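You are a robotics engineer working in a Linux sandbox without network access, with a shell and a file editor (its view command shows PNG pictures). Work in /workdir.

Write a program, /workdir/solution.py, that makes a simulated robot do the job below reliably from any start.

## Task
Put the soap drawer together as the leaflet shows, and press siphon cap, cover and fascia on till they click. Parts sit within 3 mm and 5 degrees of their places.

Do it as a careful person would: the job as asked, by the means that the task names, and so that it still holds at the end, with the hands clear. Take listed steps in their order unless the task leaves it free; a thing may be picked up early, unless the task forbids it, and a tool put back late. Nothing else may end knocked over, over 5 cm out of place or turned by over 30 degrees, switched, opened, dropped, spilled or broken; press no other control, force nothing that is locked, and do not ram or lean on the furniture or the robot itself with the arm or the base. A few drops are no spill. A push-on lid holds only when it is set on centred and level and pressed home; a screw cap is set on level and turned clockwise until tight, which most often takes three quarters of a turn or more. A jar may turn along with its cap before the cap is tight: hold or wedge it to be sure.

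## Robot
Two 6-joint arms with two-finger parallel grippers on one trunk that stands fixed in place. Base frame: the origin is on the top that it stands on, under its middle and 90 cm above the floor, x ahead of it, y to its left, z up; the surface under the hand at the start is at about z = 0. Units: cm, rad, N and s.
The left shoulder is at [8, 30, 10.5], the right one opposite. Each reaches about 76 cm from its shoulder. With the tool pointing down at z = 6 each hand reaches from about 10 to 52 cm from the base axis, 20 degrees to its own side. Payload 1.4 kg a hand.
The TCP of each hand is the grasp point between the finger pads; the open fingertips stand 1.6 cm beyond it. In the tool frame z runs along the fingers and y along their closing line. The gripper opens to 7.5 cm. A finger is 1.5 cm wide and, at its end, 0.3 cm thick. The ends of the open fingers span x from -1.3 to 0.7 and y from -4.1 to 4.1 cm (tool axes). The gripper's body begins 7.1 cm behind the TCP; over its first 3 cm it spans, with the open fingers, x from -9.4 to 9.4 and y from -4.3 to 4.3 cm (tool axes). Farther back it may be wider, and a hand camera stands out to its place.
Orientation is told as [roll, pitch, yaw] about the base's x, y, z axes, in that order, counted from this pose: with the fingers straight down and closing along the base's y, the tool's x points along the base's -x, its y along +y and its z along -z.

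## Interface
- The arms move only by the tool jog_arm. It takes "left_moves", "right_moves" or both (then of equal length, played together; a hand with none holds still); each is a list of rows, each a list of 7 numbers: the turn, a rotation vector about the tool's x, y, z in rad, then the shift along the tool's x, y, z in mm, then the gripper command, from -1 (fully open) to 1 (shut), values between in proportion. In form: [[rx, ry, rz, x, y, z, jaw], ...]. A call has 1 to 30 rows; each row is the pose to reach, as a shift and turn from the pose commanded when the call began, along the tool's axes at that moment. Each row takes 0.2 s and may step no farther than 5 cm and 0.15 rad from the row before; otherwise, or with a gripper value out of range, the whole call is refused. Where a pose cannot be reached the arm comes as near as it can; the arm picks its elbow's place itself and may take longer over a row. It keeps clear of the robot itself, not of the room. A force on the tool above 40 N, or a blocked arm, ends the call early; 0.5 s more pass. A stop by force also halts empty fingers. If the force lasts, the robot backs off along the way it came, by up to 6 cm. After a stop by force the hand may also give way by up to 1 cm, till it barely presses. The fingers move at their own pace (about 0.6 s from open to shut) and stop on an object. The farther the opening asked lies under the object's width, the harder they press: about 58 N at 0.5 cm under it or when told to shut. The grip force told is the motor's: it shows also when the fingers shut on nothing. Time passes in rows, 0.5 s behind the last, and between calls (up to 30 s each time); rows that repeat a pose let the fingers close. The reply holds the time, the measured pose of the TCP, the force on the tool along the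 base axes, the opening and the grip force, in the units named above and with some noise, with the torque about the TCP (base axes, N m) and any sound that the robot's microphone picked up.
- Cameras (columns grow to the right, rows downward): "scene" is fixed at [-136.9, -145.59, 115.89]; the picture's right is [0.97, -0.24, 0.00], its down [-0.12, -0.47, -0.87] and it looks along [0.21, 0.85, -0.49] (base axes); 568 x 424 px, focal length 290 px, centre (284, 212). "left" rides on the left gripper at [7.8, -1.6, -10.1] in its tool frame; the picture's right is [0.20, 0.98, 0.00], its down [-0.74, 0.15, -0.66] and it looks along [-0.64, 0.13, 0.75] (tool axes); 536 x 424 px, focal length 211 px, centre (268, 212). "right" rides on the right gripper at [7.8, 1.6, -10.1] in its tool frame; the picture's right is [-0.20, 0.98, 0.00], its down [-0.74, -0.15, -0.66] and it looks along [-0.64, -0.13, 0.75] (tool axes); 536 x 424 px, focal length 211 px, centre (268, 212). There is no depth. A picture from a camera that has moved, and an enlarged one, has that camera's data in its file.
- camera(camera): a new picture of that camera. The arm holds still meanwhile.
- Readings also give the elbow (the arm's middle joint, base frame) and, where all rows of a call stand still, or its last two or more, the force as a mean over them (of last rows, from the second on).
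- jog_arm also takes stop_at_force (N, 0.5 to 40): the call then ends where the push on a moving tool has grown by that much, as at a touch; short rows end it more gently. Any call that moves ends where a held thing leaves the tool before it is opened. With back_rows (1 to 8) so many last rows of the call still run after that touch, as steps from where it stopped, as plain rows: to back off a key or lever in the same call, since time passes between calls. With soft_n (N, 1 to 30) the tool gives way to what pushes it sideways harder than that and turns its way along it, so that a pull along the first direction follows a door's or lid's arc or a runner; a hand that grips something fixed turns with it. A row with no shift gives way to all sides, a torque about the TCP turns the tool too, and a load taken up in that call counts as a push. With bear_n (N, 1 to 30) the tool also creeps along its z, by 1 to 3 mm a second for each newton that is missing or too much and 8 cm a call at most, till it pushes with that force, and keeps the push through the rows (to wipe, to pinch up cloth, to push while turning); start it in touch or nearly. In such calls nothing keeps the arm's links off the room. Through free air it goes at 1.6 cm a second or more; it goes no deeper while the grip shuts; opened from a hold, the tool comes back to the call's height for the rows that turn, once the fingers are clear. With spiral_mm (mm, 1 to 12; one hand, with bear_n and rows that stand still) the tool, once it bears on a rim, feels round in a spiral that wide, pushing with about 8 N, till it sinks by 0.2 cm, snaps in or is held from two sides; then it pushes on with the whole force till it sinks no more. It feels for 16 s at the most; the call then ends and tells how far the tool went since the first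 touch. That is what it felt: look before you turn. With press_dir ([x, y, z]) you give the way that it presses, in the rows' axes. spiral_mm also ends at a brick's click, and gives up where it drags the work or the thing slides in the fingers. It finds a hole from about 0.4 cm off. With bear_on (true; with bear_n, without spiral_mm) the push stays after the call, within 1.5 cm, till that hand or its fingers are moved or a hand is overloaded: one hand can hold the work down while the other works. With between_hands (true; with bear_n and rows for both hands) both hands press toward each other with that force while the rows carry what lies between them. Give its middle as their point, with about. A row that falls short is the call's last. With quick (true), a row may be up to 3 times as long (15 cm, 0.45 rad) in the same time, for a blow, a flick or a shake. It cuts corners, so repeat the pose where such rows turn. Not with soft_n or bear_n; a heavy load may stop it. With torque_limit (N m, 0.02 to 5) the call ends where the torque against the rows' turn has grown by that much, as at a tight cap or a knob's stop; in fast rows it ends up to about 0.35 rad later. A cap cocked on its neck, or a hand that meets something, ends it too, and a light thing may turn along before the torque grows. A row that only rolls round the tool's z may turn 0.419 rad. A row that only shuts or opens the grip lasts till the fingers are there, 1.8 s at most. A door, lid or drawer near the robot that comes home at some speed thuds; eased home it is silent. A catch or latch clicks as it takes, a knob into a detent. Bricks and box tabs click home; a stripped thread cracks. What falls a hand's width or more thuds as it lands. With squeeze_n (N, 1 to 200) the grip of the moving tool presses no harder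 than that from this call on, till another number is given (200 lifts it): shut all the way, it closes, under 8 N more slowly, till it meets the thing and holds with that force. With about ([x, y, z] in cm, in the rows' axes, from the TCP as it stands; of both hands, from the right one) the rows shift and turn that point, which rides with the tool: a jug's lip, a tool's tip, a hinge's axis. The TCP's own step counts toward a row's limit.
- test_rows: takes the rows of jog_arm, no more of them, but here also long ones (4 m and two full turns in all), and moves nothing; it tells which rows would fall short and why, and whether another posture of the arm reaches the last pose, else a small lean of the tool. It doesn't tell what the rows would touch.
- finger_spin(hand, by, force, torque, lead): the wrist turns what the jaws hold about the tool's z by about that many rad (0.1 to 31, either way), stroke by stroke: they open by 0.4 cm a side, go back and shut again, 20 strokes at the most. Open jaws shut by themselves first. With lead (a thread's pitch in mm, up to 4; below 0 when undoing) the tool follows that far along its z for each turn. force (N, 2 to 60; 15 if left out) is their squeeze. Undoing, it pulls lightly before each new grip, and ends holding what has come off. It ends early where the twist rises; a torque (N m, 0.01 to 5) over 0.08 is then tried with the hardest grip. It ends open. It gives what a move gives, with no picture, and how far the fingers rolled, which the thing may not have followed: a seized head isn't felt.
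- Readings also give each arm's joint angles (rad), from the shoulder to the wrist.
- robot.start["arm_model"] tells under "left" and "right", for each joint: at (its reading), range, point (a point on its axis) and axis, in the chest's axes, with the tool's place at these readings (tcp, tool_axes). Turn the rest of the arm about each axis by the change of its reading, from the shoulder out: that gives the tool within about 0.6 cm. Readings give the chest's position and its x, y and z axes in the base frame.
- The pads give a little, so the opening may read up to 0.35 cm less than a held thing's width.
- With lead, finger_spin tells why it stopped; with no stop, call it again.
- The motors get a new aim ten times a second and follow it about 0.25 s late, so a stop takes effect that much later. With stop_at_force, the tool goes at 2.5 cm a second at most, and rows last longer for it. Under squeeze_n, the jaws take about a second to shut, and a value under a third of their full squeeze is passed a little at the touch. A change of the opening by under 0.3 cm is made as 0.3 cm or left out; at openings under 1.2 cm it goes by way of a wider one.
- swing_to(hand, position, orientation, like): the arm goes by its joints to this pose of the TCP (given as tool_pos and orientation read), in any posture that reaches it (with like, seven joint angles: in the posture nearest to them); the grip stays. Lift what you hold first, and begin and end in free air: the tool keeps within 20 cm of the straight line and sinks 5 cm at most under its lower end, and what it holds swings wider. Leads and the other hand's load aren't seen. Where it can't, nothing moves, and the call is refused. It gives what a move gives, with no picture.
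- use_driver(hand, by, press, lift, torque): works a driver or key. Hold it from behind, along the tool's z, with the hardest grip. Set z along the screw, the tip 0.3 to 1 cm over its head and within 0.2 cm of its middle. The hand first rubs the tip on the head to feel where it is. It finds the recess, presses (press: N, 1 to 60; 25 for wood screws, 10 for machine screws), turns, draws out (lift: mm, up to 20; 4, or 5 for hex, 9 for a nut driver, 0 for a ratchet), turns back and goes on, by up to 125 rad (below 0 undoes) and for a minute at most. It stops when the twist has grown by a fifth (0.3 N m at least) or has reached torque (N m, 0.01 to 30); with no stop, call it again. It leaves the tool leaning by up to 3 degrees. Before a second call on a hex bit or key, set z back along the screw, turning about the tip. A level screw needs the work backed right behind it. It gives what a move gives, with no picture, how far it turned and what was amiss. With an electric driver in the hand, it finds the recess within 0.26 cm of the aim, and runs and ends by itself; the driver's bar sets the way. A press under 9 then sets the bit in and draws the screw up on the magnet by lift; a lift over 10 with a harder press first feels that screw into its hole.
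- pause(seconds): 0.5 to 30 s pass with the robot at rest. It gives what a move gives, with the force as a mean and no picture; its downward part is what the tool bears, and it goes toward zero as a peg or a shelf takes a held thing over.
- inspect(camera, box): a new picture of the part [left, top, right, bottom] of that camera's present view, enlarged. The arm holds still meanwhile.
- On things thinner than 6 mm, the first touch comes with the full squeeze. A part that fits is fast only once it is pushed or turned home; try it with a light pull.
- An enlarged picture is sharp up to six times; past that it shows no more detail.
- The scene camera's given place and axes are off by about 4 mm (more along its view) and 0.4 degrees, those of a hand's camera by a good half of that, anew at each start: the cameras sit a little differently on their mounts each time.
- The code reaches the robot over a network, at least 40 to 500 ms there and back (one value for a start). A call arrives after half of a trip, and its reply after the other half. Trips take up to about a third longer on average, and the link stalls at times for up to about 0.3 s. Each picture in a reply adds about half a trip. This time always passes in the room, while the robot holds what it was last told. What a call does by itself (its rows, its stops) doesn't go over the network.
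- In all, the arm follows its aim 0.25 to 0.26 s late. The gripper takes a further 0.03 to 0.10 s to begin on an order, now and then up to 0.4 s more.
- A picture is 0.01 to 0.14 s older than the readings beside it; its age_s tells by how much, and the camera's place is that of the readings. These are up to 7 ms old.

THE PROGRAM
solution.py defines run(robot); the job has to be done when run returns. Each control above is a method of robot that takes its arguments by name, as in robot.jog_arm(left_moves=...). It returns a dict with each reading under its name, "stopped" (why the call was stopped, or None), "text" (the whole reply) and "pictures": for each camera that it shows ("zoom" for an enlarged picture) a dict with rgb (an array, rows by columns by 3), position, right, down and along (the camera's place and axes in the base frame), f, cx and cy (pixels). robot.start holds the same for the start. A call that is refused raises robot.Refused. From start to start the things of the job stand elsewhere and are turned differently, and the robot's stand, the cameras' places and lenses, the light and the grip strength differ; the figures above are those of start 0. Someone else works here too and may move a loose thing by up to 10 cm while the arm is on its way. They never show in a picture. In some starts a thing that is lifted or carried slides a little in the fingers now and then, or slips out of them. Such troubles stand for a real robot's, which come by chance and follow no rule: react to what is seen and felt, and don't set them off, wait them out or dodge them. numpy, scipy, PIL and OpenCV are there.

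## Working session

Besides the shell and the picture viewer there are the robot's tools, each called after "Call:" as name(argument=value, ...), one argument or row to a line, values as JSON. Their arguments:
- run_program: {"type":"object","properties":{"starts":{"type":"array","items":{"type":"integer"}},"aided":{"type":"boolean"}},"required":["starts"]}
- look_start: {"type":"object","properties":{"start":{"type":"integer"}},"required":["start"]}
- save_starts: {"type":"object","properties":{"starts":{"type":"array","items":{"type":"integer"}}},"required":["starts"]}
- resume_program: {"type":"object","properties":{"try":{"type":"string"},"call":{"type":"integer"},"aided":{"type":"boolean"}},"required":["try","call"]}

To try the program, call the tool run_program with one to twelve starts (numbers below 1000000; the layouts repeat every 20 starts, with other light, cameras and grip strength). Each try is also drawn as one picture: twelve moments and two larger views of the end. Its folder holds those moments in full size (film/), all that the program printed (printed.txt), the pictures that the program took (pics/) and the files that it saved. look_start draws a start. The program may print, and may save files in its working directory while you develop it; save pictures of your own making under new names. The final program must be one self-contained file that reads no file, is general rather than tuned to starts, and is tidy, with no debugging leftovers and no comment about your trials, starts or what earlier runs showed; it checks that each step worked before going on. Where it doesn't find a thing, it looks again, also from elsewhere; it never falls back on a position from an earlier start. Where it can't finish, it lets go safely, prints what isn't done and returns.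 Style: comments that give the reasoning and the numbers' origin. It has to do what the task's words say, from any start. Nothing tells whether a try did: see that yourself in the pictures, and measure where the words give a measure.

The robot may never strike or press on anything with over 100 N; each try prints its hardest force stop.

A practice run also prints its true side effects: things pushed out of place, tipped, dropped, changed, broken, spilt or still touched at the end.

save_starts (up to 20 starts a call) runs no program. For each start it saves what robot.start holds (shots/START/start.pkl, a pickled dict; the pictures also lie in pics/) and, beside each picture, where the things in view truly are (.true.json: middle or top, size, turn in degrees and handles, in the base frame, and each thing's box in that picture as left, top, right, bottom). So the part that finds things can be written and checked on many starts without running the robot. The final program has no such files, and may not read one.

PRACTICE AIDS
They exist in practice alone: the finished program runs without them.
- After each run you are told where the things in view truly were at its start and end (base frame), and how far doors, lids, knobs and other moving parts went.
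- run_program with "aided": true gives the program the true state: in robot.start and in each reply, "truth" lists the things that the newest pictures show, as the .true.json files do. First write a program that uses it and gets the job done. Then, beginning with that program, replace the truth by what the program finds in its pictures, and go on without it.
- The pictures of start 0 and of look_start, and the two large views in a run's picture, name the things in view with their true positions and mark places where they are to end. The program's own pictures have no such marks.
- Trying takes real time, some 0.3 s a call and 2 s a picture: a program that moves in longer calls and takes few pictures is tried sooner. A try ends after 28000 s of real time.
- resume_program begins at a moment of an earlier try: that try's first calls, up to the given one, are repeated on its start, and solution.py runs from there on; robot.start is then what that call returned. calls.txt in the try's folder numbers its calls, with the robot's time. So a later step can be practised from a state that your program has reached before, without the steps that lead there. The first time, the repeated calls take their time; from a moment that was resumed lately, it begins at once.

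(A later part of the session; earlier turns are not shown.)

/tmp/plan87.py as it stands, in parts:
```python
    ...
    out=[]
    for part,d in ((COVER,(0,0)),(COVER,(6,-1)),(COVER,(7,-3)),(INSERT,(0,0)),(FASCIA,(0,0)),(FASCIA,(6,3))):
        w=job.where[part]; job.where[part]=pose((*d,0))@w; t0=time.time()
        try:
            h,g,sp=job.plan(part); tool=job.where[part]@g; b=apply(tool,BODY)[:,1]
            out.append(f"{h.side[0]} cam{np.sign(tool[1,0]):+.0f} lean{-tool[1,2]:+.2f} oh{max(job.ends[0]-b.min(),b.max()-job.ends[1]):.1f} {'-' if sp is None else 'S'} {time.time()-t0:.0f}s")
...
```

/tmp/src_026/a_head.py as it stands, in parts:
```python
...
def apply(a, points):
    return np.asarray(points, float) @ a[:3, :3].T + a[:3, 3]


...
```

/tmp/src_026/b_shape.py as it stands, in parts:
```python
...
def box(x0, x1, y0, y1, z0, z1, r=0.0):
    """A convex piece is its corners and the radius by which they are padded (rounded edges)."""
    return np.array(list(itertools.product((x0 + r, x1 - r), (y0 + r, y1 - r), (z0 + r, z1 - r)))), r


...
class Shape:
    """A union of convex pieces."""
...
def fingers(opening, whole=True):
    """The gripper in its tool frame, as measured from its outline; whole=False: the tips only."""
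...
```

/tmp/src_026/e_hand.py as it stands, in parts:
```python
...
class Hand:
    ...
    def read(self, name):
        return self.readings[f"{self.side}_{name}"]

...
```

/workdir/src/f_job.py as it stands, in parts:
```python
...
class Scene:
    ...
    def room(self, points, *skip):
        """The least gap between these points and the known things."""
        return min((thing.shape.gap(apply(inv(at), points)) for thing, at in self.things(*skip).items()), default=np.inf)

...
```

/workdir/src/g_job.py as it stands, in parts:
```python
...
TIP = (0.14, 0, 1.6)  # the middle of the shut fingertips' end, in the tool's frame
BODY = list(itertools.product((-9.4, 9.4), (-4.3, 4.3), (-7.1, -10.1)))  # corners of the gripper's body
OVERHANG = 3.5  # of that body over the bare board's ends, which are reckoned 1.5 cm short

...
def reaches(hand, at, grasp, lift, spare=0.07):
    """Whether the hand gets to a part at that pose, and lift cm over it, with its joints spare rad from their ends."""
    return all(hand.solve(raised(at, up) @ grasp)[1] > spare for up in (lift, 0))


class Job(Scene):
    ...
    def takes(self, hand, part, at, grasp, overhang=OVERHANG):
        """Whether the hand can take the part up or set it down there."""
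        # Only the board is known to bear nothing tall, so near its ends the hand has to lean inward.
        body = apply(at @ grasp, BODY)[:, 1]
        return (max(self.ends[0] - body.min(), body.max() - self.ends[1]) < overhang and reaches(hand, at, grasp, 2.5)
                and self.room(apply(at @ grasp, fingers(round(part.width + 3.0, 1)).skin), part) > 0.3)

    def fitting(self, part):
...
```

View /workdir/view/a.png

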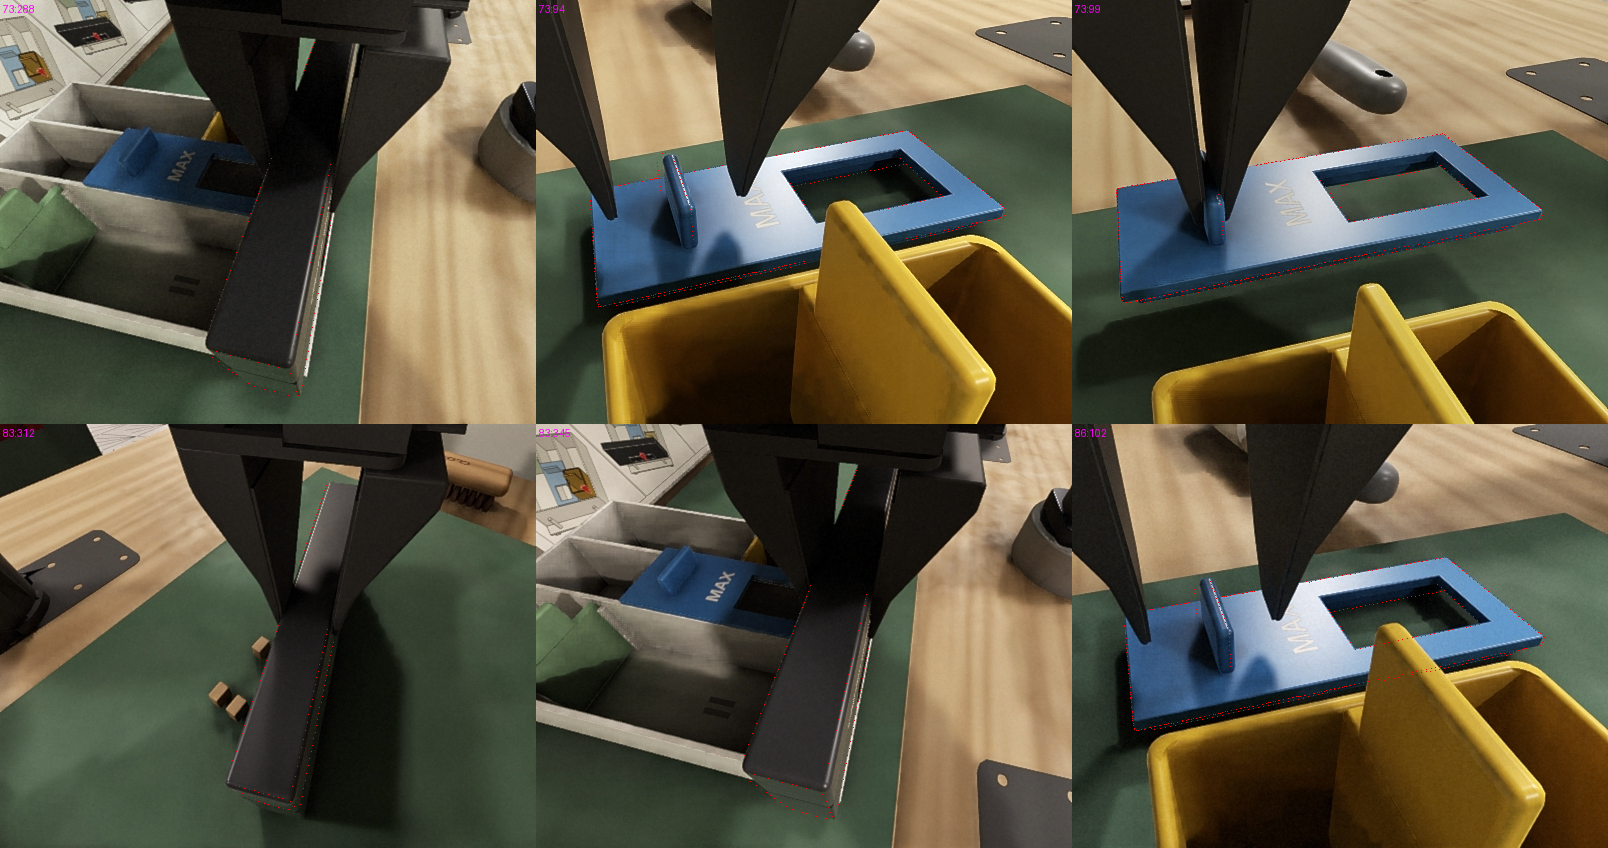

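```bash
cd /workdir && sed -n 1,62p src/b_shape.py && python3 - <<'EOF'
def sub(f,a,b):
    s=open(f).read(); assert s.count(a)==1,(f,a,s.count(a)); open(f,'w').write(s.replace(a,b))
f='src/g_job.py'
sub(f,'''BODY = list(itertools.product((-9.4, 9.4), (-4.3, 4.3), (-7.1, -10.1)))  # corners of the gripper's body
''','''BODY = Shape([box(-9.4, 9.4, -4.3, 4.3, -10.1, -7.1)])  # the room that the gripper's body and the camera take
''')
sub(f,'''        body = apply(at @ grasp, BODY)[:, 1]
        return (max(self.ends[0] - body.min(), body.max() - self.ends[1]) < overhang and reaches(hand, at, grasp, 2.5)
                and self.room(apply(at @ grasp, fingers(round(part.width + 3.0, 1)).skin), part) > 0.3)
''','''        span = apply(at @ grasp, BODY.corners)[:, 1]
        return (max(self.ends[0] - span.min(), span.max() - self.ends[1]) < overhang and reaches(hand, at, grasp, 2.5)
                and self.room(apply(at @ grasp, np.r_[fingers(round(part.width + 3.0, 1)).skin, BODY.skin]), part) > 0.3)
''')
EOF
sed -i 's/apply(tool,BODY)/apply(tool,BODY.corners)/; s/(COVER,(7,-3)),(INSERT,(0,0))/(COVER,(7,-3)),(COVER,(-2,-3)),(COVER,(0,1.5)),(CAP,(0,0)),(GATE,(0,0)),(INSERT,(0,0))/; s/w=job.where\[part\];/w=job.where.get(part,pose((25,32,BOARD)));/' /tmp/plan87.py; python3 /tmp/plan87.py 2>&1 | sed 's/ lean/ /g; s/cam//g; s/ [0-9]s//g'
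```

```text
# ---------------------------------------------------------------------------------- shapes

def box(x0, x1, y0, y1, z0, z1, r=0.0):
    """A convex piece is its corners and the radius by which they are padded (rounded edges)."""
    return np.array(list(itertools.product((x0 + r, x1 - r), (y0 + r, y1 - r), (z0 + r, z1 - r)))), r


def drum(x, y, profile):
    """An upright round piece from (radius, height) pairs."""
    a = np.arange(32) * np.pi / 16
    return np.concatenate([np.c_[x + r * np.cos(a), y + r * np.sin(a), 0 * a + z] for r, z in profile]), 0.0


def ring(x, y, corner, z, r):
    """Corners of a level rectangle, 2x by 2y with rounded corners, for a piece that is padded by r."""
    a = np.linspace(0, np.pi / 2, 5)
    arc = np.c_[x - corner + (corner - r) * np.cos(a), y - corner + (corner - r) * np.sin(a)]
    return np.array([(*(p * s), z) for s in itertools.product((1, -1), repeat=2) for p in arc])


class Shape:
    """A union of convex pieces."""

    def __init__(self, pieces):
        self.pieces = pieces
        planes = [np.unique(ConvexHull(v).equations.round(6), axis=0) - (0, 0, 0, r) for v, r in pieces]
        self.first = np.cumsum([0] + [len(p) for p in planes[:-1]])
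        self.planes = np.concatenate(planes)
        self.low = np.min([v.min(0) - r for v, r in pieces], axis=0)
        self.high = np.max([v.max(0) + r for v, r in pieces], axis=0)
        self.middle = (self.low + self.high) / 2
        self.corners = np.array(list(itertools.product(*zip(self.low, self.high))))

    def gap(self, points):
        """The least distance of the points (own frame) from the shape, erring low; below 0 inside."""
        return np.maximum.reduceat(points @ self.planes[:, :3].T + self.planes[:, 3], self.first, axis=1).min()

    def skin(self):
        """Points along the pieces' edges and diagonals, about 0.7 cm apart."""
        edges = np.concatenate([v[ConvexHull(v).simplices[:, [0, 1, 1, 2, 2, 0]].reshape(-1, 2)] for v, _ in self.pieces])
        points = np.concatenate([np.linspace(a, b, int(np.linalg.norm(b - a) / 0.7) + 2) for a, b in edges])
        return points[np.unique((points / 0.35).round(), axis=0, return_index=True)[1]]

    def entry(self, seen, rays, grow=0.0):
        """How far each ray of a camera goes till it enters each piece; seen: pose in that camera."""
        normals = self.planes[:, :3] @ seen[:3, :3].T
        slope = rays @ normals.T + 1e-12
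        far = (normals @ seen[:3, 3] - self.planes[:, 3] + grow) / slope
        enter = np.maximum.reduceat(np.where(slope < 0, far, -np.inf), self.first, axis=1)
        leave = np.minimum.reduceat(np.where(slope > 0, far, np.inf), self.first, axis=1)
        return np.where((enter < leave) & (leave > 0), enter, np.inf)

    def creases(self):
        """For each piece, its sharp edges: both ends, and the normals of the two faces."""
        out = []
        for v, _ in self.pieces:
            hull = ConvexHull(v)
            normals = hull.equations[:, :3]
            out.append(np.array([(*v[np.delete(hull.simplices[i], k)], normals[i], normals[j])
                                 for (i, k), j in np.ndenumerate(hull.neighbors)
0 r +1 +0.30 oh2.9 S | r +1 +0.43 oh2.3 S | r +1 +0.43 oh4.3 S | r -1 +0.30 oh6.0 S | r +1 +0.15 oh2.9 S | l +0 -0.00 oh-20.9 - | l -1 -0.00 oh-12.9 - | r -1 -0.00 oh-1.6 S | l +1 -0.00 oh0.2 - | l +1 -0.00 oh3.2 -
1 r +1 +0.30 oh2.9 S | r +1 +0.43 oh2.2 S | r +1 +0.43 oh4.2 S | r -1 +0.30 oh6.0 S | r +1 +0.15 oh2.9 S | l +0 -0.00 oh-21.8 - | l +1 -0.00 oh-13.0 - | r -1 -0.00 oh-1.7 S | l -1 +0.15 oh-1.8 - | l -1 -0.00 oh-0.4 S
2 r +1 +0.30 oh2.7 S | r +1 +0.43 oh2.1 S | r +1 +0.43 oh4.1 S | r -1 +0.30 oh5.8 S | r +1 +0.15 oh2.7 S | l +0 -0.00 oh-21.0 - | l -1 -0.00 oh-12.9 - | r -1 -0.00 oh-1.8 S | l +1 -0.15 oh-1.2 - | l +1 -0.15 oh1.8 -
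3 r +1 +0.30 oh2.7 S | r +1 +0.43 oh2.1 S | r +1 +0.43 oh4.1 S | r -1 +0.30 oh5.8 S | r +1 +0.15 oh2.7 S | l +0 -0.00 oh-20.9 - | l +1 -0.00 oh-12.9 - | r -1 -0.00 oh-1.8 S | l -1 -0.00 oh-2.9 S | l -1 -0.00 oh0.1 S
4 r +1 +0.30 oh2.7 S | r +1 +0.43 oh2.1 S | r +1 +0.43 oh4.1 S | r -1 +0.30 oh5.8 S | r +1 +0.15 oh2.7 S | l +0 -0.00 oh-21.0 - | l -1 -0.00 oh-12.9 - | r -1 -0.00 oh-1.8 S | l +1 -0.15 oh-1.2 - | l +1 -0.15 oh1.8 -
5 r +1 +0.30 oh2.8 S | r +1 +0.43 oh2.2 S | r -1 +0.43 oh4.2 S | r +1 +0.43 oh4.2 S | r +1 +0.15 oh2.8 S | l +0 -0.00 oh-20.9 - | l +1 -0.00 oh-12.7 - | r -1 -0.00 oh-1.6 S | l +1 -0.15 oh-1.1 - | l -1 -0.00 oh0.2 S
6 r +1 +0.30 oh2.9 S | r +1 +0.43 oh2.3 S | r +1 +0.43 oh4.3 S | r +1 +0.30 oh5.9 S | r +1 +0.15 oh3.0 S | l +0 -0.00 oh-21.2 - | l +1 -0.00 oh-12.8 - | r -1 -0.00 oh-1.7 S | l -1 +0.15 oh-1.4 - | l -1 -0.00 oh0.0 S
7 r +1 +0.30 oh2.7 S | r +1 +0.43 oh2.1 S | r +1 +0.43 oh4.1 S | r -1 +0.30 oh5.8 S | r +1 +0.15 oh2.7 S | l +0 -0.00 oh-21.0 - | l -1 -0.00 oh-12.9 - | r -1 -0.00 oh-1.8 S | l +1 -0.15 oh-1.2 - | l +1 -0.15 oh1.8 -
8 r +1 +0.30 oh2.7 S | r +1 +0.43 oh2.1 S | r -1 +0.43 oh4.1 S | r -1 +0.30 oh5.8 S | r +1 +0.15 oh2.7 S | l +0 -0.00 oh-21.1 - | l +1 -0.00 oh-12.9 - | r -1 -0.00 oh-1.8 S | l +1 -0.15 oh-1.3 - | l -1 -0.00 oh-0.0 S
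9 r +1 +0.30 oh2.6 S | r +1 +0.43 oh2.0 S | r +1 +0.43 oh4.0 S | r -1 +0.30 oh5.7 S | r +1 +0.15 oh2.6 S | l +0 -0.00 oh-20.8 - | l +1 -0.00 oh-12.8 - | r -1 -0.00 oh-2.0 S | l -1 -0.00 oh-2.8 S | l -1 -0.00 oh0.2 S
10 r +1 +0.30 oh2.7 S | r +1 +0.43 oh2.1 S | r +1 +0.43 oh4.1 S | r -1 +0.30 oh5.8 S | r +1 +0.15 oh2.7 S | l +0 -0.00 oh-21.0 - | l -1 -0.00 oh-12.9 - | r -1 -0.00 oh-1.8 S | l +1 -0.15 oh-1.2 - | l +1 -0.15 oh1.8 -
11 r +1 +0.30 oh2.7 S | r +1 +0.43 oh2.1 S | r +1 +0.43 oh4.1 S | r -1 +0.30 oh5.8 S | r +1 +0.15 oh2.7 S | l +0 -0.00 oh-21.0 - | l -1 -0.00 oh-12.9 - | r -1 -0.00 oh-1.8 S | l +1 -0.15 oh-1.2 - | l +1 -0.15 oh1.8 -
12 r +1 +0.30 oh2.7 S | r +1 +0.43 oh2.1 S | r +1 +0.43 oh4.1 S | r -1 +0.30 oh5.8 S | r +1 +0.15 oh2.7 S | l +0 -0.00 oh-21.0 - | l -1 -0.00 oh-12.9 - | r -1 -0.00 oh-1.8 S | l +1 -0.15 oh-1.2 - | l +1 -0.15 oh1.8 -
13 r +1 +0.30 oh2.8 S | r +1 +0.43 oh2.2 S | r +1 +0.43 oh4.2 S | r -1 +0.30 oh5.9 S | r +1 +0.15 oh2.9 S | l +0 -0.00 oh-21.1 - | l +1 -0.00 oh-12.9 - | r -1 -0.00 oh-1.7 S | l +1 -0.00 oh0.1 - | l +1 -0.15 oh1.8 -
14 r +1 +0.30 oh2.7 S | r +1 +0.43 oh2.1 S | r +1 +0.43 oh4.1 S | r -1 +0.30 oh5.8 S | r +1 +0.15 oh2.7 S | l +0 -0.00 oh-21.1 - | l +1 -0.00 oh-12.8 - | r -1 -0.00 oh-1.8 S | l -1 -0.00 oh-2.9 S | l -1 -0.00 oh0.1 S
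15 r +1 +0.30 oh2.7 S | r +1 +0.43 oh2.1 S | r +1 +0.43 oh4.1 S | r -1 +0.30 oh5.8 S | r +1 +0.15 oh2.7 S | l +0 -0.00 oh-21.0 - | l -1 -0.00 oh-12.9 - | r -1 -0.00 oh-1.8 S | l +1 -0.15 oh-1.2 - | l +1 -0.15 oh1.8 -
16 r +1 +0.30 oh2.8 S | r +1 +0.43 oh2.2 S | r +1 +0.43 oh4.2 S | r -1 +0.30 oh5.9 S | r +1 +0.15 oh2.9 S | l +0 -0.00 oh-21.5 - | l -1 -0.00 oh-13.1 - | r -1 -0.00 oh-1.7 S | l +1 -0.00 oh-0.2 - | l +1 -0.00 oh2.8 -
17 r +1 +0.30 oh2.8 S | r +1 +0.43 oh2.2 S | r +1 +0.43 oh4.2 S | r -1 +0.30 oh5.9 S | r +1 +0.15 oh2.8 S | l +0 -0.00 oh-21.1 - | l +1 -0.00 oh-12.9 - | r -1 -0.00 oh-1.7 S | l +1 -0.15 oh-1.3 - | l -1 -0.00 oh-0.0 S
18 r +1 +0.30 oh2.7 S | r +1 +0.43 oh2.1 S | r +1 +0.43 oh4.1 S | r -1 +0.30 oh5.8 S | r +1 +0.15 oh2.7 S | l +0 -0.00 oh-21.0 - | l -1 -0.00 oh-12.9 - | r -1 -0.00 oh-1.8 S | l +1 -0.15 oh-1.2 - | l +1 -0.15 oh1.8 -
19 r +1 +0.30 oh2.8 S | r +1 +0.43 oh2.2 S | r -1 +0.43 oh4.2 S | r -1 +0.30 oh5.9 S | r +1 +0.15 oh2.8 S | l +0 -0.00 oh-20.8 - | l +1 -0.00 oh-12.5 - | r -1 -0.00 oh-1.8 S | l +1 -0.15 oh-1.0 - | l -1 -0.00 oh0.3 S
```

```bash
cd /workdir && cat build.sh && wc -l src/* && cat src/g_job.py
```

```text
#!/bin/bash
# usage: build.sh [experiment.py] ; final: build.sh final
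cd /workdir
if [ "$1" = final ]; then cat src/[a-z]_*.py > solution.py
else cat src/[a-z]_*.py $1 tools/dev_tail.py > solution.py; fi
python3 -m py_compile solution.py
   59 src/a_head.py
  124 src/b_shape.py
   57 src/c_parts.py
  199 src/d_vision.py
  201 src/e_hand.py
  213 src/f_job.py
  411 src/g_job.py
 1264 total
# ---------------------------------------------------------------------------------- the job

TIP = (0.14, 0, 1.6)  # the middle of the shut fingertips' end, in the tool's frame
BODY = Shape([box(-9.4, 9.4, -4.3, 4.3, -10.1, -7.1)])  # the room that the gripper's body and the camera take
OVERHANG = 3.5  # of that body over the bare board's ends, which are reckoned 1.5 cm short


def clearance(part):
    """Kept around a carried part: it may slide down by the depth of the grip, and the arm sags."""
    return max(part.depth + 0.3, 2.3)


def grasp_of(part, yaw, pitch):
    """The tool's pose in the part's frame, with the lowest corner of the fingertips at the grip's height."""
    tool = pointing((0, 0, 0), yaw, pitch)
    pad = apply(tool, (-0.05, 0, 1.1))
    lowest = apply(tool, [(-0.42, 0, 1.6), (0.7, 0, 1.6)])[:, 2].min()
    tool[:3, 3] = part.grip - (pad[0], pad[1], lowest)
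    if part is FASCIA:  # held at its middle, its far end is behind the gripper and its near end at the picture's border
        tool[:2, 3] += 1.5 * unit(tool[:2, 0])
    return tool


@functools.lru_cache
def grasps(part):
    """The ways to hold a part, the best first. The cap is held aslant, so that the fingers fit its cell."""
    if part is CAP:
        return [grasp_of(part, 0.0, pitch) for pitch in (-0.2, -0.35, -0.5)]
    return [grasp_of(part, yaw, pitch) for pitch in (0.0, -0.15, 0.15, -0.3, 0.3, -0.45, 0.45) for yaw in (-np.pi / 2, np.pi / 2)]


def reaches(hand, at, grasp, lift, spare=0.07):
    """Whether the hand gets to a part at that pose, and lift cm over it, with its joints spare rad from their ends."""
    return all(hand.solve(raised(at, up) @ grasp)[1] > spare for up in (lift, 0))


class Job(Scene):
    def __init__(self, robot):
        super().__init__(robot)
        self.clicked = set()
        # For further tries: a picture can mislead by a millimetre or so, the same way each time.
        self.aims = itertools.cycle(((0, 0), (-0.15, 0), (0.15, 0), (0, 0), (0, 0.15), (0, -0.15)))

    # -- planning

    def takes(self, hand, part, at, grasp, overhang=OVERHANG):
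        """Whether the hand can take the part up or set it down there."""
        # Only the board is known to bear nothing tall, so near its ends the hand has to lean inward.
        span = apply(at @ grasp, BODY.corners)[:, 1]
        return (max(self.ends[0] - span.min(), span.max() - self.ends[1]) < overhang and reaches(hand, at, grasp, 2.5)
                and self.room(apply(at @ grasp, np.r_[fingers(round(part.width + 3.0, 1)).skin, BODY.skin]), part) > 0.3)

    def fitting(self, part):
        """The (hand, grasp) pairs that can put the part in, the best first."""
        place = self.where[TUB] @ part.place
        for lift in (0.6, -2.0):  # failing all else, the part enters with the lean that the wrist has up there
            ways = [(hand, grasp) for grasp in grasps(part) for hand in self.hands if reaches(hand, place, grasp, part.entry + lift)]
            if ways:
                return ways
        raise Trouble(f"no hand gets to the {part.name}'s place")

    def stopover(self, part, start, first, last):
        """A bare spot where one of the first (hand, grasp) pairs can set the part down and one of the last take it."""
        place = self.where[TUB] @ part.place
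        spots = sorted(self.spots(part), key=lambda spot: apart(spot[0], start) + apart(spot[0], place) - 2 * min(spot[1], 7))
        for taker in last:
            for at, _ in spots:
                if self.takes(taker[0], part, at, taker[1]):
                    for hand, grasp in first:
                        if self.takes(hand, part, at, grasp):
                            return hand, grasp, at
        return None

    def plan(self, part):
        """A hand, a grasp, and where to set the part down for a new grip (None: it can go straight in)."""
        last = self.fitting(part)
        start = self.where[part]
        if part is CAP:  # it is round, so it counts as turned whichever way suits the hands
            starts = [pose(start[:3, 3], (0, 0, turn)) for turn in (0, -0.5, 0.5, -1, 1, -1.5, 1.5, -2, 2)]
            start = self.where[part] = next((at for at in starts if any(self.takes(h, part, at, g) for h, g in last)), starts[0])
        # A part from afar is rather handed over than put in by an outstretched hand that leans over 14 degrees.
        direct = [(hand, grasp) for hand, grasp in last if grasp[2, 2] < -0.97 or apart(start, self.where[TUB]) < 25]
        for _ in itertools.chain([None], self.overviews()):
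            for overhang in (OVERHANG, OVERHANG + 1.5, OVERHANG + 3, np.inf):  # no more than it takes
                for hand, grasp in direct:
                    if self.takes(hand, part, start, grasp, overhang):
                        return hand, grasp, None
                first = [(hand, grasp) for grasp in grasps(part) for hand in self.hands
                         if self.takes(hand, part, start, grasp, overhang)]
                found = first and self.stopover(part, start, first, last)
                if found:
                    return found
            if not first:  # more bare board would not help
                break
        self.lost |= {TUB, part}  # worth a fresh look
        raise Trouble(f"no grasp takes the {part.name} to its place")

    # -- handling

    def pick(self, hand, part, grasp):
        hand.grip(part.width + 3.0)
        planned = self.where[part]
        hover = planned @ grasp
        self.travel(hand, raised(hover, max(4.0, 11.0 - hover[2, 3])))
        at = None
        for height in (2.6, 0.6, 0.0, None):
            if at is None or self.shown(hand, part) > 0.5:  # on the way down it may pass out of sight behind the tub
                at = self.see(hand, part)
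            if at is None or apart(at, planned) > 2.5 or part is not CAP and abs(yaw_of(inv(planned) @ at)) > 0.15:
                raise Trouble(f"the {part.name} is not where it was")
            turn = (planned if part is CAP else self.where[part])[:3, :3]
            at = pose(apply(at, part.grip) - turn @ part.grip, turn)
            if height is not None:
                hand.move(raised(at, height) @ grasp, pace=1.0)
        hand.grip(0)
        if not max(part.width - 0.45, 0.15) < hand.read("opening") < part.width + 0.3:  # the pads give up to 0.35 cm
            hand.grip(part.width + 3.0)
            raise Trouble(f"the fingers missed the {part.name}")
        held = inv(hand.tool()) @ at
        # The pads centre and square the part.
        across = held[:3, :3] @ ((0, 1, 0) if part is CAP else (1, 0, 0))
        square = pose(turn=np.cross(across, (0, np.sign(across[1]), 0)))[:3, :3] @ held[:3, :3]
        hand.part, hand.held = part, pose(apply(held, part.grip) * (1, 0, 1) - square @ part.grip, square)
        hand.taken = hand.held
        del self.where[part]
        self.lost.add(part)  # until it is seen again after the hand has let go of it
        hand.move(raised(hand.tool(), 2.4), pace=0.7)
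        self.feel(hand)

    def feel(self, hand):
        """See where the part is in the hand now. Returns the enlarged picture that tells it."""
        part, guess = hand.part, inv(hand.mount) @ hand.taken
        picture = hand.look(apply(guess, part.shape.corners), 1.0)
        # One camera tells distance poorly, so the grip counts as unchanged unless the picture speaks against it.
        steady = [0.06] * 3 + [0.015, 0.015, 0.001 if part is CAP else 0.015]
        best = self.match(hand, part, [picture], guess, steady, 0.3, about=part.grip)
        if best[1] < 0.75:
            # It may have slid between the pads by nearly the depth of the grip, but only in the pads' plane.
            free, grip = np.array((1, 0, 1, 0, 1, 0) if part is CAP else (0, 1, 1, 1, 0, 0)), pose(part.grip)
            loose = np.where(free, [0.4] * 3 + [0.03] * 3, steady)
            starts = [guess @ pose(part.depth * free[:3] * (side, side, -down))
                      for side in (0, -0.25, 0.25, -0.5, 0.5) for down in (0, 0.22, 0.44, 0.66, 0.88)]
            slid, share, _ = max((self.match(hand, part, [picture], seen, loose, 0.6, about=part.grip, strict=True)
                                  for seen in starts), key=merit)
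            slid = guess @ grip @ pose(*np.split(free * twist(inv(guess @ grip) @ slid @ grip), 2)) @ inv(grip)
            other = self.match(hand, part, [picture], slid, steady, 0.3, about=part.grip)
            # More points have to be met, too: a shape with one end beyond the picture's border fits by omission.
            if share > 0.55 and merit(other) > 1.4 * merit(best) and other[2] > 1.05 * best[2]:
                best, hand.taken = other, hand.mount @ slid
        hand.held = hand.mount @ best[0]
        return picture

    def carry(self, hand, goal):
        """Take the held part to goal (its own pose): over everything on the way, but no higher, lest it fall."""
        here, grasp, clear = hand.tool() @ hand.held, inv(hand.held), clearance(hand.part)
        load = np.r_[fingers(round(hand.part.width, 1)).skin, apply(hand.held, hand.part.shape.skin)]
        turn = turn_of(goal @ inv(here))
        count = int(max(apart(goal, here) / 1.5, np.linalg.norm(turn) / 0.15, 2))
        way = [pose(here[:3, 3] + share * (goal - here)[:3, 3], pose(turn=share * turn)[:3, :3] @ here[:3, :3])
               for share in np.linspace(0, 1, count + 1)]
        heights = []
        for at in way:
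            at[2, 3] = max(min(here[2, 3], goal[2, 3]), BOARD + 2.4)  # the parts' holders are 1.2 cm high
            while at[2, 3] < 13 and self.room(apply(hand.forward(hand.leaned(at @ grasp) + hand.offsets), load)) < clear:
                at[2, 3] += 0.5
            heights.append(at[2, 3])
        for k, at in enumerate(way):
            at[2, 3] = max(heights[max(k - 2, 0):k + 3])
        if hand.move(*(at @ grasp for at in (*way, goal)), pace=1.6)["stopped"]:
            raise Trouble(f"the {hand.part.name} met something on its way")

    def let_go(self, hand, gap):
        """Open by gap cm, the first bit slowly so that a thin part can settle, and draw the fingers off."""
        part, hand.part = hand.part, None
        at = hand.tool() @ hand.held
        for opening in (0.4, gap):
            hand.grip(part.width + opening)
        hand.move(raised(hand.tool(), 4.0), pace=1.0)
        return at

    def set_down(self, hand, spot):
        part = hand.part
        self.carry(hand, raised(spot, 2.4))
        self.feel(hand)
        hand.move(raised(spot, 1.2) @ inv(hand.held), pace=0.5)
        hand.move(raised(spot, -2.5) @ inv(hand.held), pace=0.25, stop_at_force=5)
        self.note(part, self.let_go(hand, 2.0))

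    # -- putting in

    def offset(self, hand, within=np.inf):
        """The pose of the held part's place, and the part's pose in it, as seen in the same pictures."""
        tub = self.see(hand, TUB, pictures=[self.feel(hand), hand.look()])
        part = hand.tool() @ hand.held
        if tub is None or apart(tub @ hand.part.place, part) > within:
            raise Moved("the tub is not where it was")
        return tub @ hand.part.place, inv(tub @ hand.part.place) @ part

    def approach(self, hand):
        """Bring the held part over its place; returns the place's pose."""
        part, near = hand.part, False
        place = self.where[TUB] @ part.place
        for _ in range(5):
            if not reaches(hand, place, inv(hand.held), part.entry - 2.0, spare=0.02):
                raise Trouble(f"the {part.name} needs a new grip to reach its place")
            if near:
                return place
            self.carry(hand, raised(place, RIM + clearance(part) - part.place[2, 3]))
            place, off = self.offset(hand)
            near = np.linalg.norm(off[:2, 3]) < 2.5 and abs(yaw_of(off)) < 0.15
        raise Trouble(f"the {part.name} does not get to its place")

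    def lower(self, hand, place, aim):
        """Guide the held part down into its place, aim cm beside it; returns how high it comes to rest."""
        part = hand.part

        def steer(*heights, berth=0.0, square=False, **options):
            """Move to these heights in turn, then look. Returns the part's position in its place."""
            nonlocal place
            for height in heights:
                now, goal = hand.tool() @ hand.held, place @ pose((aim[0] - berth, aim[1], height))
                # Small turns only make the wrist stick and slip, so the part is squared only when it is askew.
                if square or np.linalg.norm(turn_of(inv(goal) @ now)) > 0.025:
                    now = hand.forward(hand.leaned(goal @ inv(hand.held)) + hand.offsets) @ hand.held
                hand.move(pose(goal[:3, 3], now[:3, :3]) @ inv(hand.held), pace=0.3, **options)
            place, off = self.offset(hand, 3)
            return off[:3, 3]

        # The fascia ends 0.13 cm before the tub's front wall, so it passes that wall's rim with a wider berth.
        berth = 0.35 if part is FASCIA else 0.0
        for height in (1.4, 0.9):
            steer(part.entry + height, berth=berth, square=True)
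        if berth:
            steer(part.edge + 0.9, berth=berth)
        for _ in range(5):
            off = steer(part.edge + 0.4)
            if off[2] > part.edge + 0.9:
                return off[2]
            if np.linalg.norm(off[:2] - aim) < 0.08:
                break
        # The joints stick and slip by a millimetre or two in a long move, so the edge is passed in short ones.
        height = steer(*(part.edge - depth for depth in (-0.1, 0.15, 0.4)))[2]
        for _ in range(10):
            before, height = height, steer(height - 1.8, stop_at_force=8)[2]
            if before - height < 0.25 and height > 0.45:  # the joints' friction alone can end such a move; a short plain one tells
                height = steer(height - 0.5)[2]
            if before - height < 0.25:
                break
        return height

    def regain(self, hand):
        """Lift the held part clear and look for the tub, which may have been moved to where the hand hides it."""
        hand.move(raised(hand.tool(), max(BOARD + RIM + 3 - (hand.tool() @ hand.held)[2, 3], 0)), pace=0.5)
        here, back = hand.tool() @ hand.held, -unit(hand.eye()[:3, 2] * (1, 1, 0))
        for turn in (0, 1.3, -1.3):
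            self.carry(hand, pose(8 * apply(pose(turn=(0, 0, turn)), back)) @ here)
            if self.search(hand, TUB, LEVEL) is not None:
                return
        raise Trouble("the tub is not to be seen")

    def enters(self, hand, aim):
        """Try once to put the held part in. If it rests on an edge, it is lifted clear again."""
        part, snaps = hand.part, hand.snaps
        height = self.lower(hand, self.approach(hand), aim)
        if height < max(0.55, part.edge - 1.5) or part.button and hand.snaps > snaps:
            return True
        hand.move(raised(hand.tool(), 2.0), pace=0.5)
        if self.offset(hand)[1][2, 3] < height + 0.6:  # the tub rises with it: it is in its guides, and binds in the grip
            hand.move(raised(hand.tool(), -2.0), pace=0.5)
            return True
        hand.move(raised(hand.tool(), max(part.entry - height, 0)), pace=0.5)
        return False

    def install(self, hand):
        """Put the held part in. After three tries it gets a new grip, as it may sit askew in this one."""
        part, snaps = hand.part, hand.snaps
        for attempt in range(3):
            try:
                if self.enters(hand, next(self.aims) if attempt else (0, 0)):
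                    break
            except Moved:
                self.regain(hand)
        else:
            raise Trouble(f"the {part.name} does not go in")
        self.let_go(hand, 0.6 if part is CAP else 1.5)
        if hand.snaps > snaps:
            self.clicked.add(part)
        if not self.seated(hand, part):
            raise Trouble(f"the {part.name} is not seen in its place")

    def seated(self, hand, part):
        """Whether the hand sees the part in its place; if so, it counts as part of the tub from now on."""
        self.where[part] = self.where[TUB] @ part.place  # there it would hide some of the tub
        tub = self.see(hand, TUB)
        del self.where[part]
        if tub is None:
            return False
        guess = inv(hand.eye()) @ tub @ part.place
        picture = hand.look(apply(guess, part.shape.corners), 1.0)
        spread = [0.15, 0.15, 0.3, 0.03, 0.03, 0.03]
        fits = [self.match(hand, part, [picture], guess @ pose((0, 0, up)), spread, 0.6, strict=True) for up in (0, 0.7, 1.4)]
        # Upright edges fit at any height, so a higher fit counts only where it is clearly the better one.
        off, share = max(((inv(guess) @ seen, share) for seen, share, _ in fits), key=lambda found: found[1] - 0.1 * abs(found[0][2, 3]))
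        if share < 0.18 or np.linalg.norm(off[:2, 3]) > 0.6 or off[2, 3] > (2.0 if part.button else 0.6):
            return False
        self.home[part] = part.place @ pose((*off[:2, 3], 0), (0, 0, yaw_of(off)))
        self.lost.discard(part)
        return True

    def press(self, part):
        """Press the part with the shut fingertips till it clicks. In the grip it would bind."""
        def over(tub, turn, height):
            return pose(apply(tub @ part.place, part.button) + (0, 0, height) - turn @ TIP, turn)

        tub = self.where[TUB]
        ways = [(hand, over(tub, (tub @ grasp)[:3, :3], 3.0)) for hand, grasp in self.fitting(part)]
        hand, target = min(ways, key=lambda way: np.linalg.norm(twist(inv(way[0].tool()) @ way[1]) * np.repeat([1, 8], 3)))
        hand.grip(0)
        self.travel(hand, target)
        for height in (2.0, 1.2):
            tub = self.see(hand, TUB)
            if tub is None or apart(over(tub, target[:3, :3], 0), target) > 2.5:
                raise Trouble("the tub is not where it was")
            hand.move(over(tub, hand.tool()[:3, :3], height), pace=0.6)
        snaps = hand.snaps
        # The arm gives about 1 cm for 7 N, so a press aims far down; a light touch first tells that the part is there.
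        if hand.move(raised(hand.tool(), -2.6), pace=0.25, stop_at_force=4)["stopped"]:
            for force in (18, 26, 33):
                if hand.snaps == snaps:
                    hand.move(raised(hand.tool(), -7.0), pace=0.35, stop_at_force=force)
        hand.move(raised(hand.tool(), 5.0), pace=1.0)
        if hand.snaps == snaps:
            del self.home[part]
            self.lost.add(part)
            raise Trouble(f"the {part.name} did not click")
        self.clicked.add(part)

    # -- the whole

    def done(self, part):
        return part in self.home and (part in self.clicked or not part.button)

    def step(self, part):
        """The next thing that the part needs, going by what is known now."""
        if TUB in self.lost:
            self.survey([TUB])
        elif part in self.lost:
            self.find(part)
        elif part in self.home:
            self.press(part)
        else:
            hand, grasp, spot = self.plan(part)
            self.pick(hand, part, grasp)
            if spot is None:
                self.install(hand)
            else:
                self.set_down(hand, spot)

    def find(self, part):
        """Look for a part that is lost: first where it belongs, then all around."""
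        if part not in self.where:
            hand, grasp = self.fitting(part)[0]
            self.travel(hand, raised(self.where[TUB] @ part.place @ grasp, 4.0))
            if self.seated(hand, part):
                return
        self.survey([part])
        if part in self.lost:
            raise Trouble(f"the {part.name} is nowhere to be seen")

    def free_hands(self):
        """Set down whatever a hand still holds, on the nearest bare spot."""
        for hand in self.hands:
            if hand.part:
                part, here, grasp = hand.part, hand.tool() @ hand.held, inv(hand.held)
                spots = sorted(self.spots(part), key=lambda spot: apart(spot[0], here) - 2 * min(spot[1], 7))
                spot = next((at for at, _ in spots if self.takes(hand, part, at, grasp)), None)
                if spot is None:
                    raise Trouble(f"there is no room to set the {part.name} down")
                self.set_down(hand, spot)

    def assemble(self, part):
        for _ in range(12):
            try:
                self.free_hands()
                self.step(part)
            except Trouble as trouble:
                print(f"Mishap: {trouble}.")
            if self.done(part):
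                return
        raise Trouble(f"the {part.name} can't be fitted")


def run(robot):
    job = Job(robot)
    try:
        for hand in job.hands:  # straight back first: the hands start close beside other things
            hand.move(pointing((min(hand.tool()[0, 3], 26), hand.tool()[1, 3], 15)))
        for hand in job.hands:
            job.calibrate(hand)
        job.survey(PARTS)
        for part in PARTS:
            job.assemble(part)
    except Trouble as trouble:
        print(f"Stopped: {trouble}.")
    for last in (job.free_hands, job.make_way):
        try:
            last()
        except Trouble as trouble:
            print(f"Mishap: {trouble}.")
    left = [part.name for part in PARTS if not job.done(part)]
    print("Not done: " + ", ".join(left) + "." if left else "The drawer is together; cap, cover and fascia have clicked.")
```

```bash
cd /workdir && ./build.sh final && wc -l solution.py && grep -n "truth\|pickle\|open(" solution.py; cp solution.py /tmp/final_038.py; cp -r src /tmp/src_038; md5sum solution.py
```

```text
1264 solution.py
650e0326f9bb80e14d08ce2b5ec703be  solution.py
```

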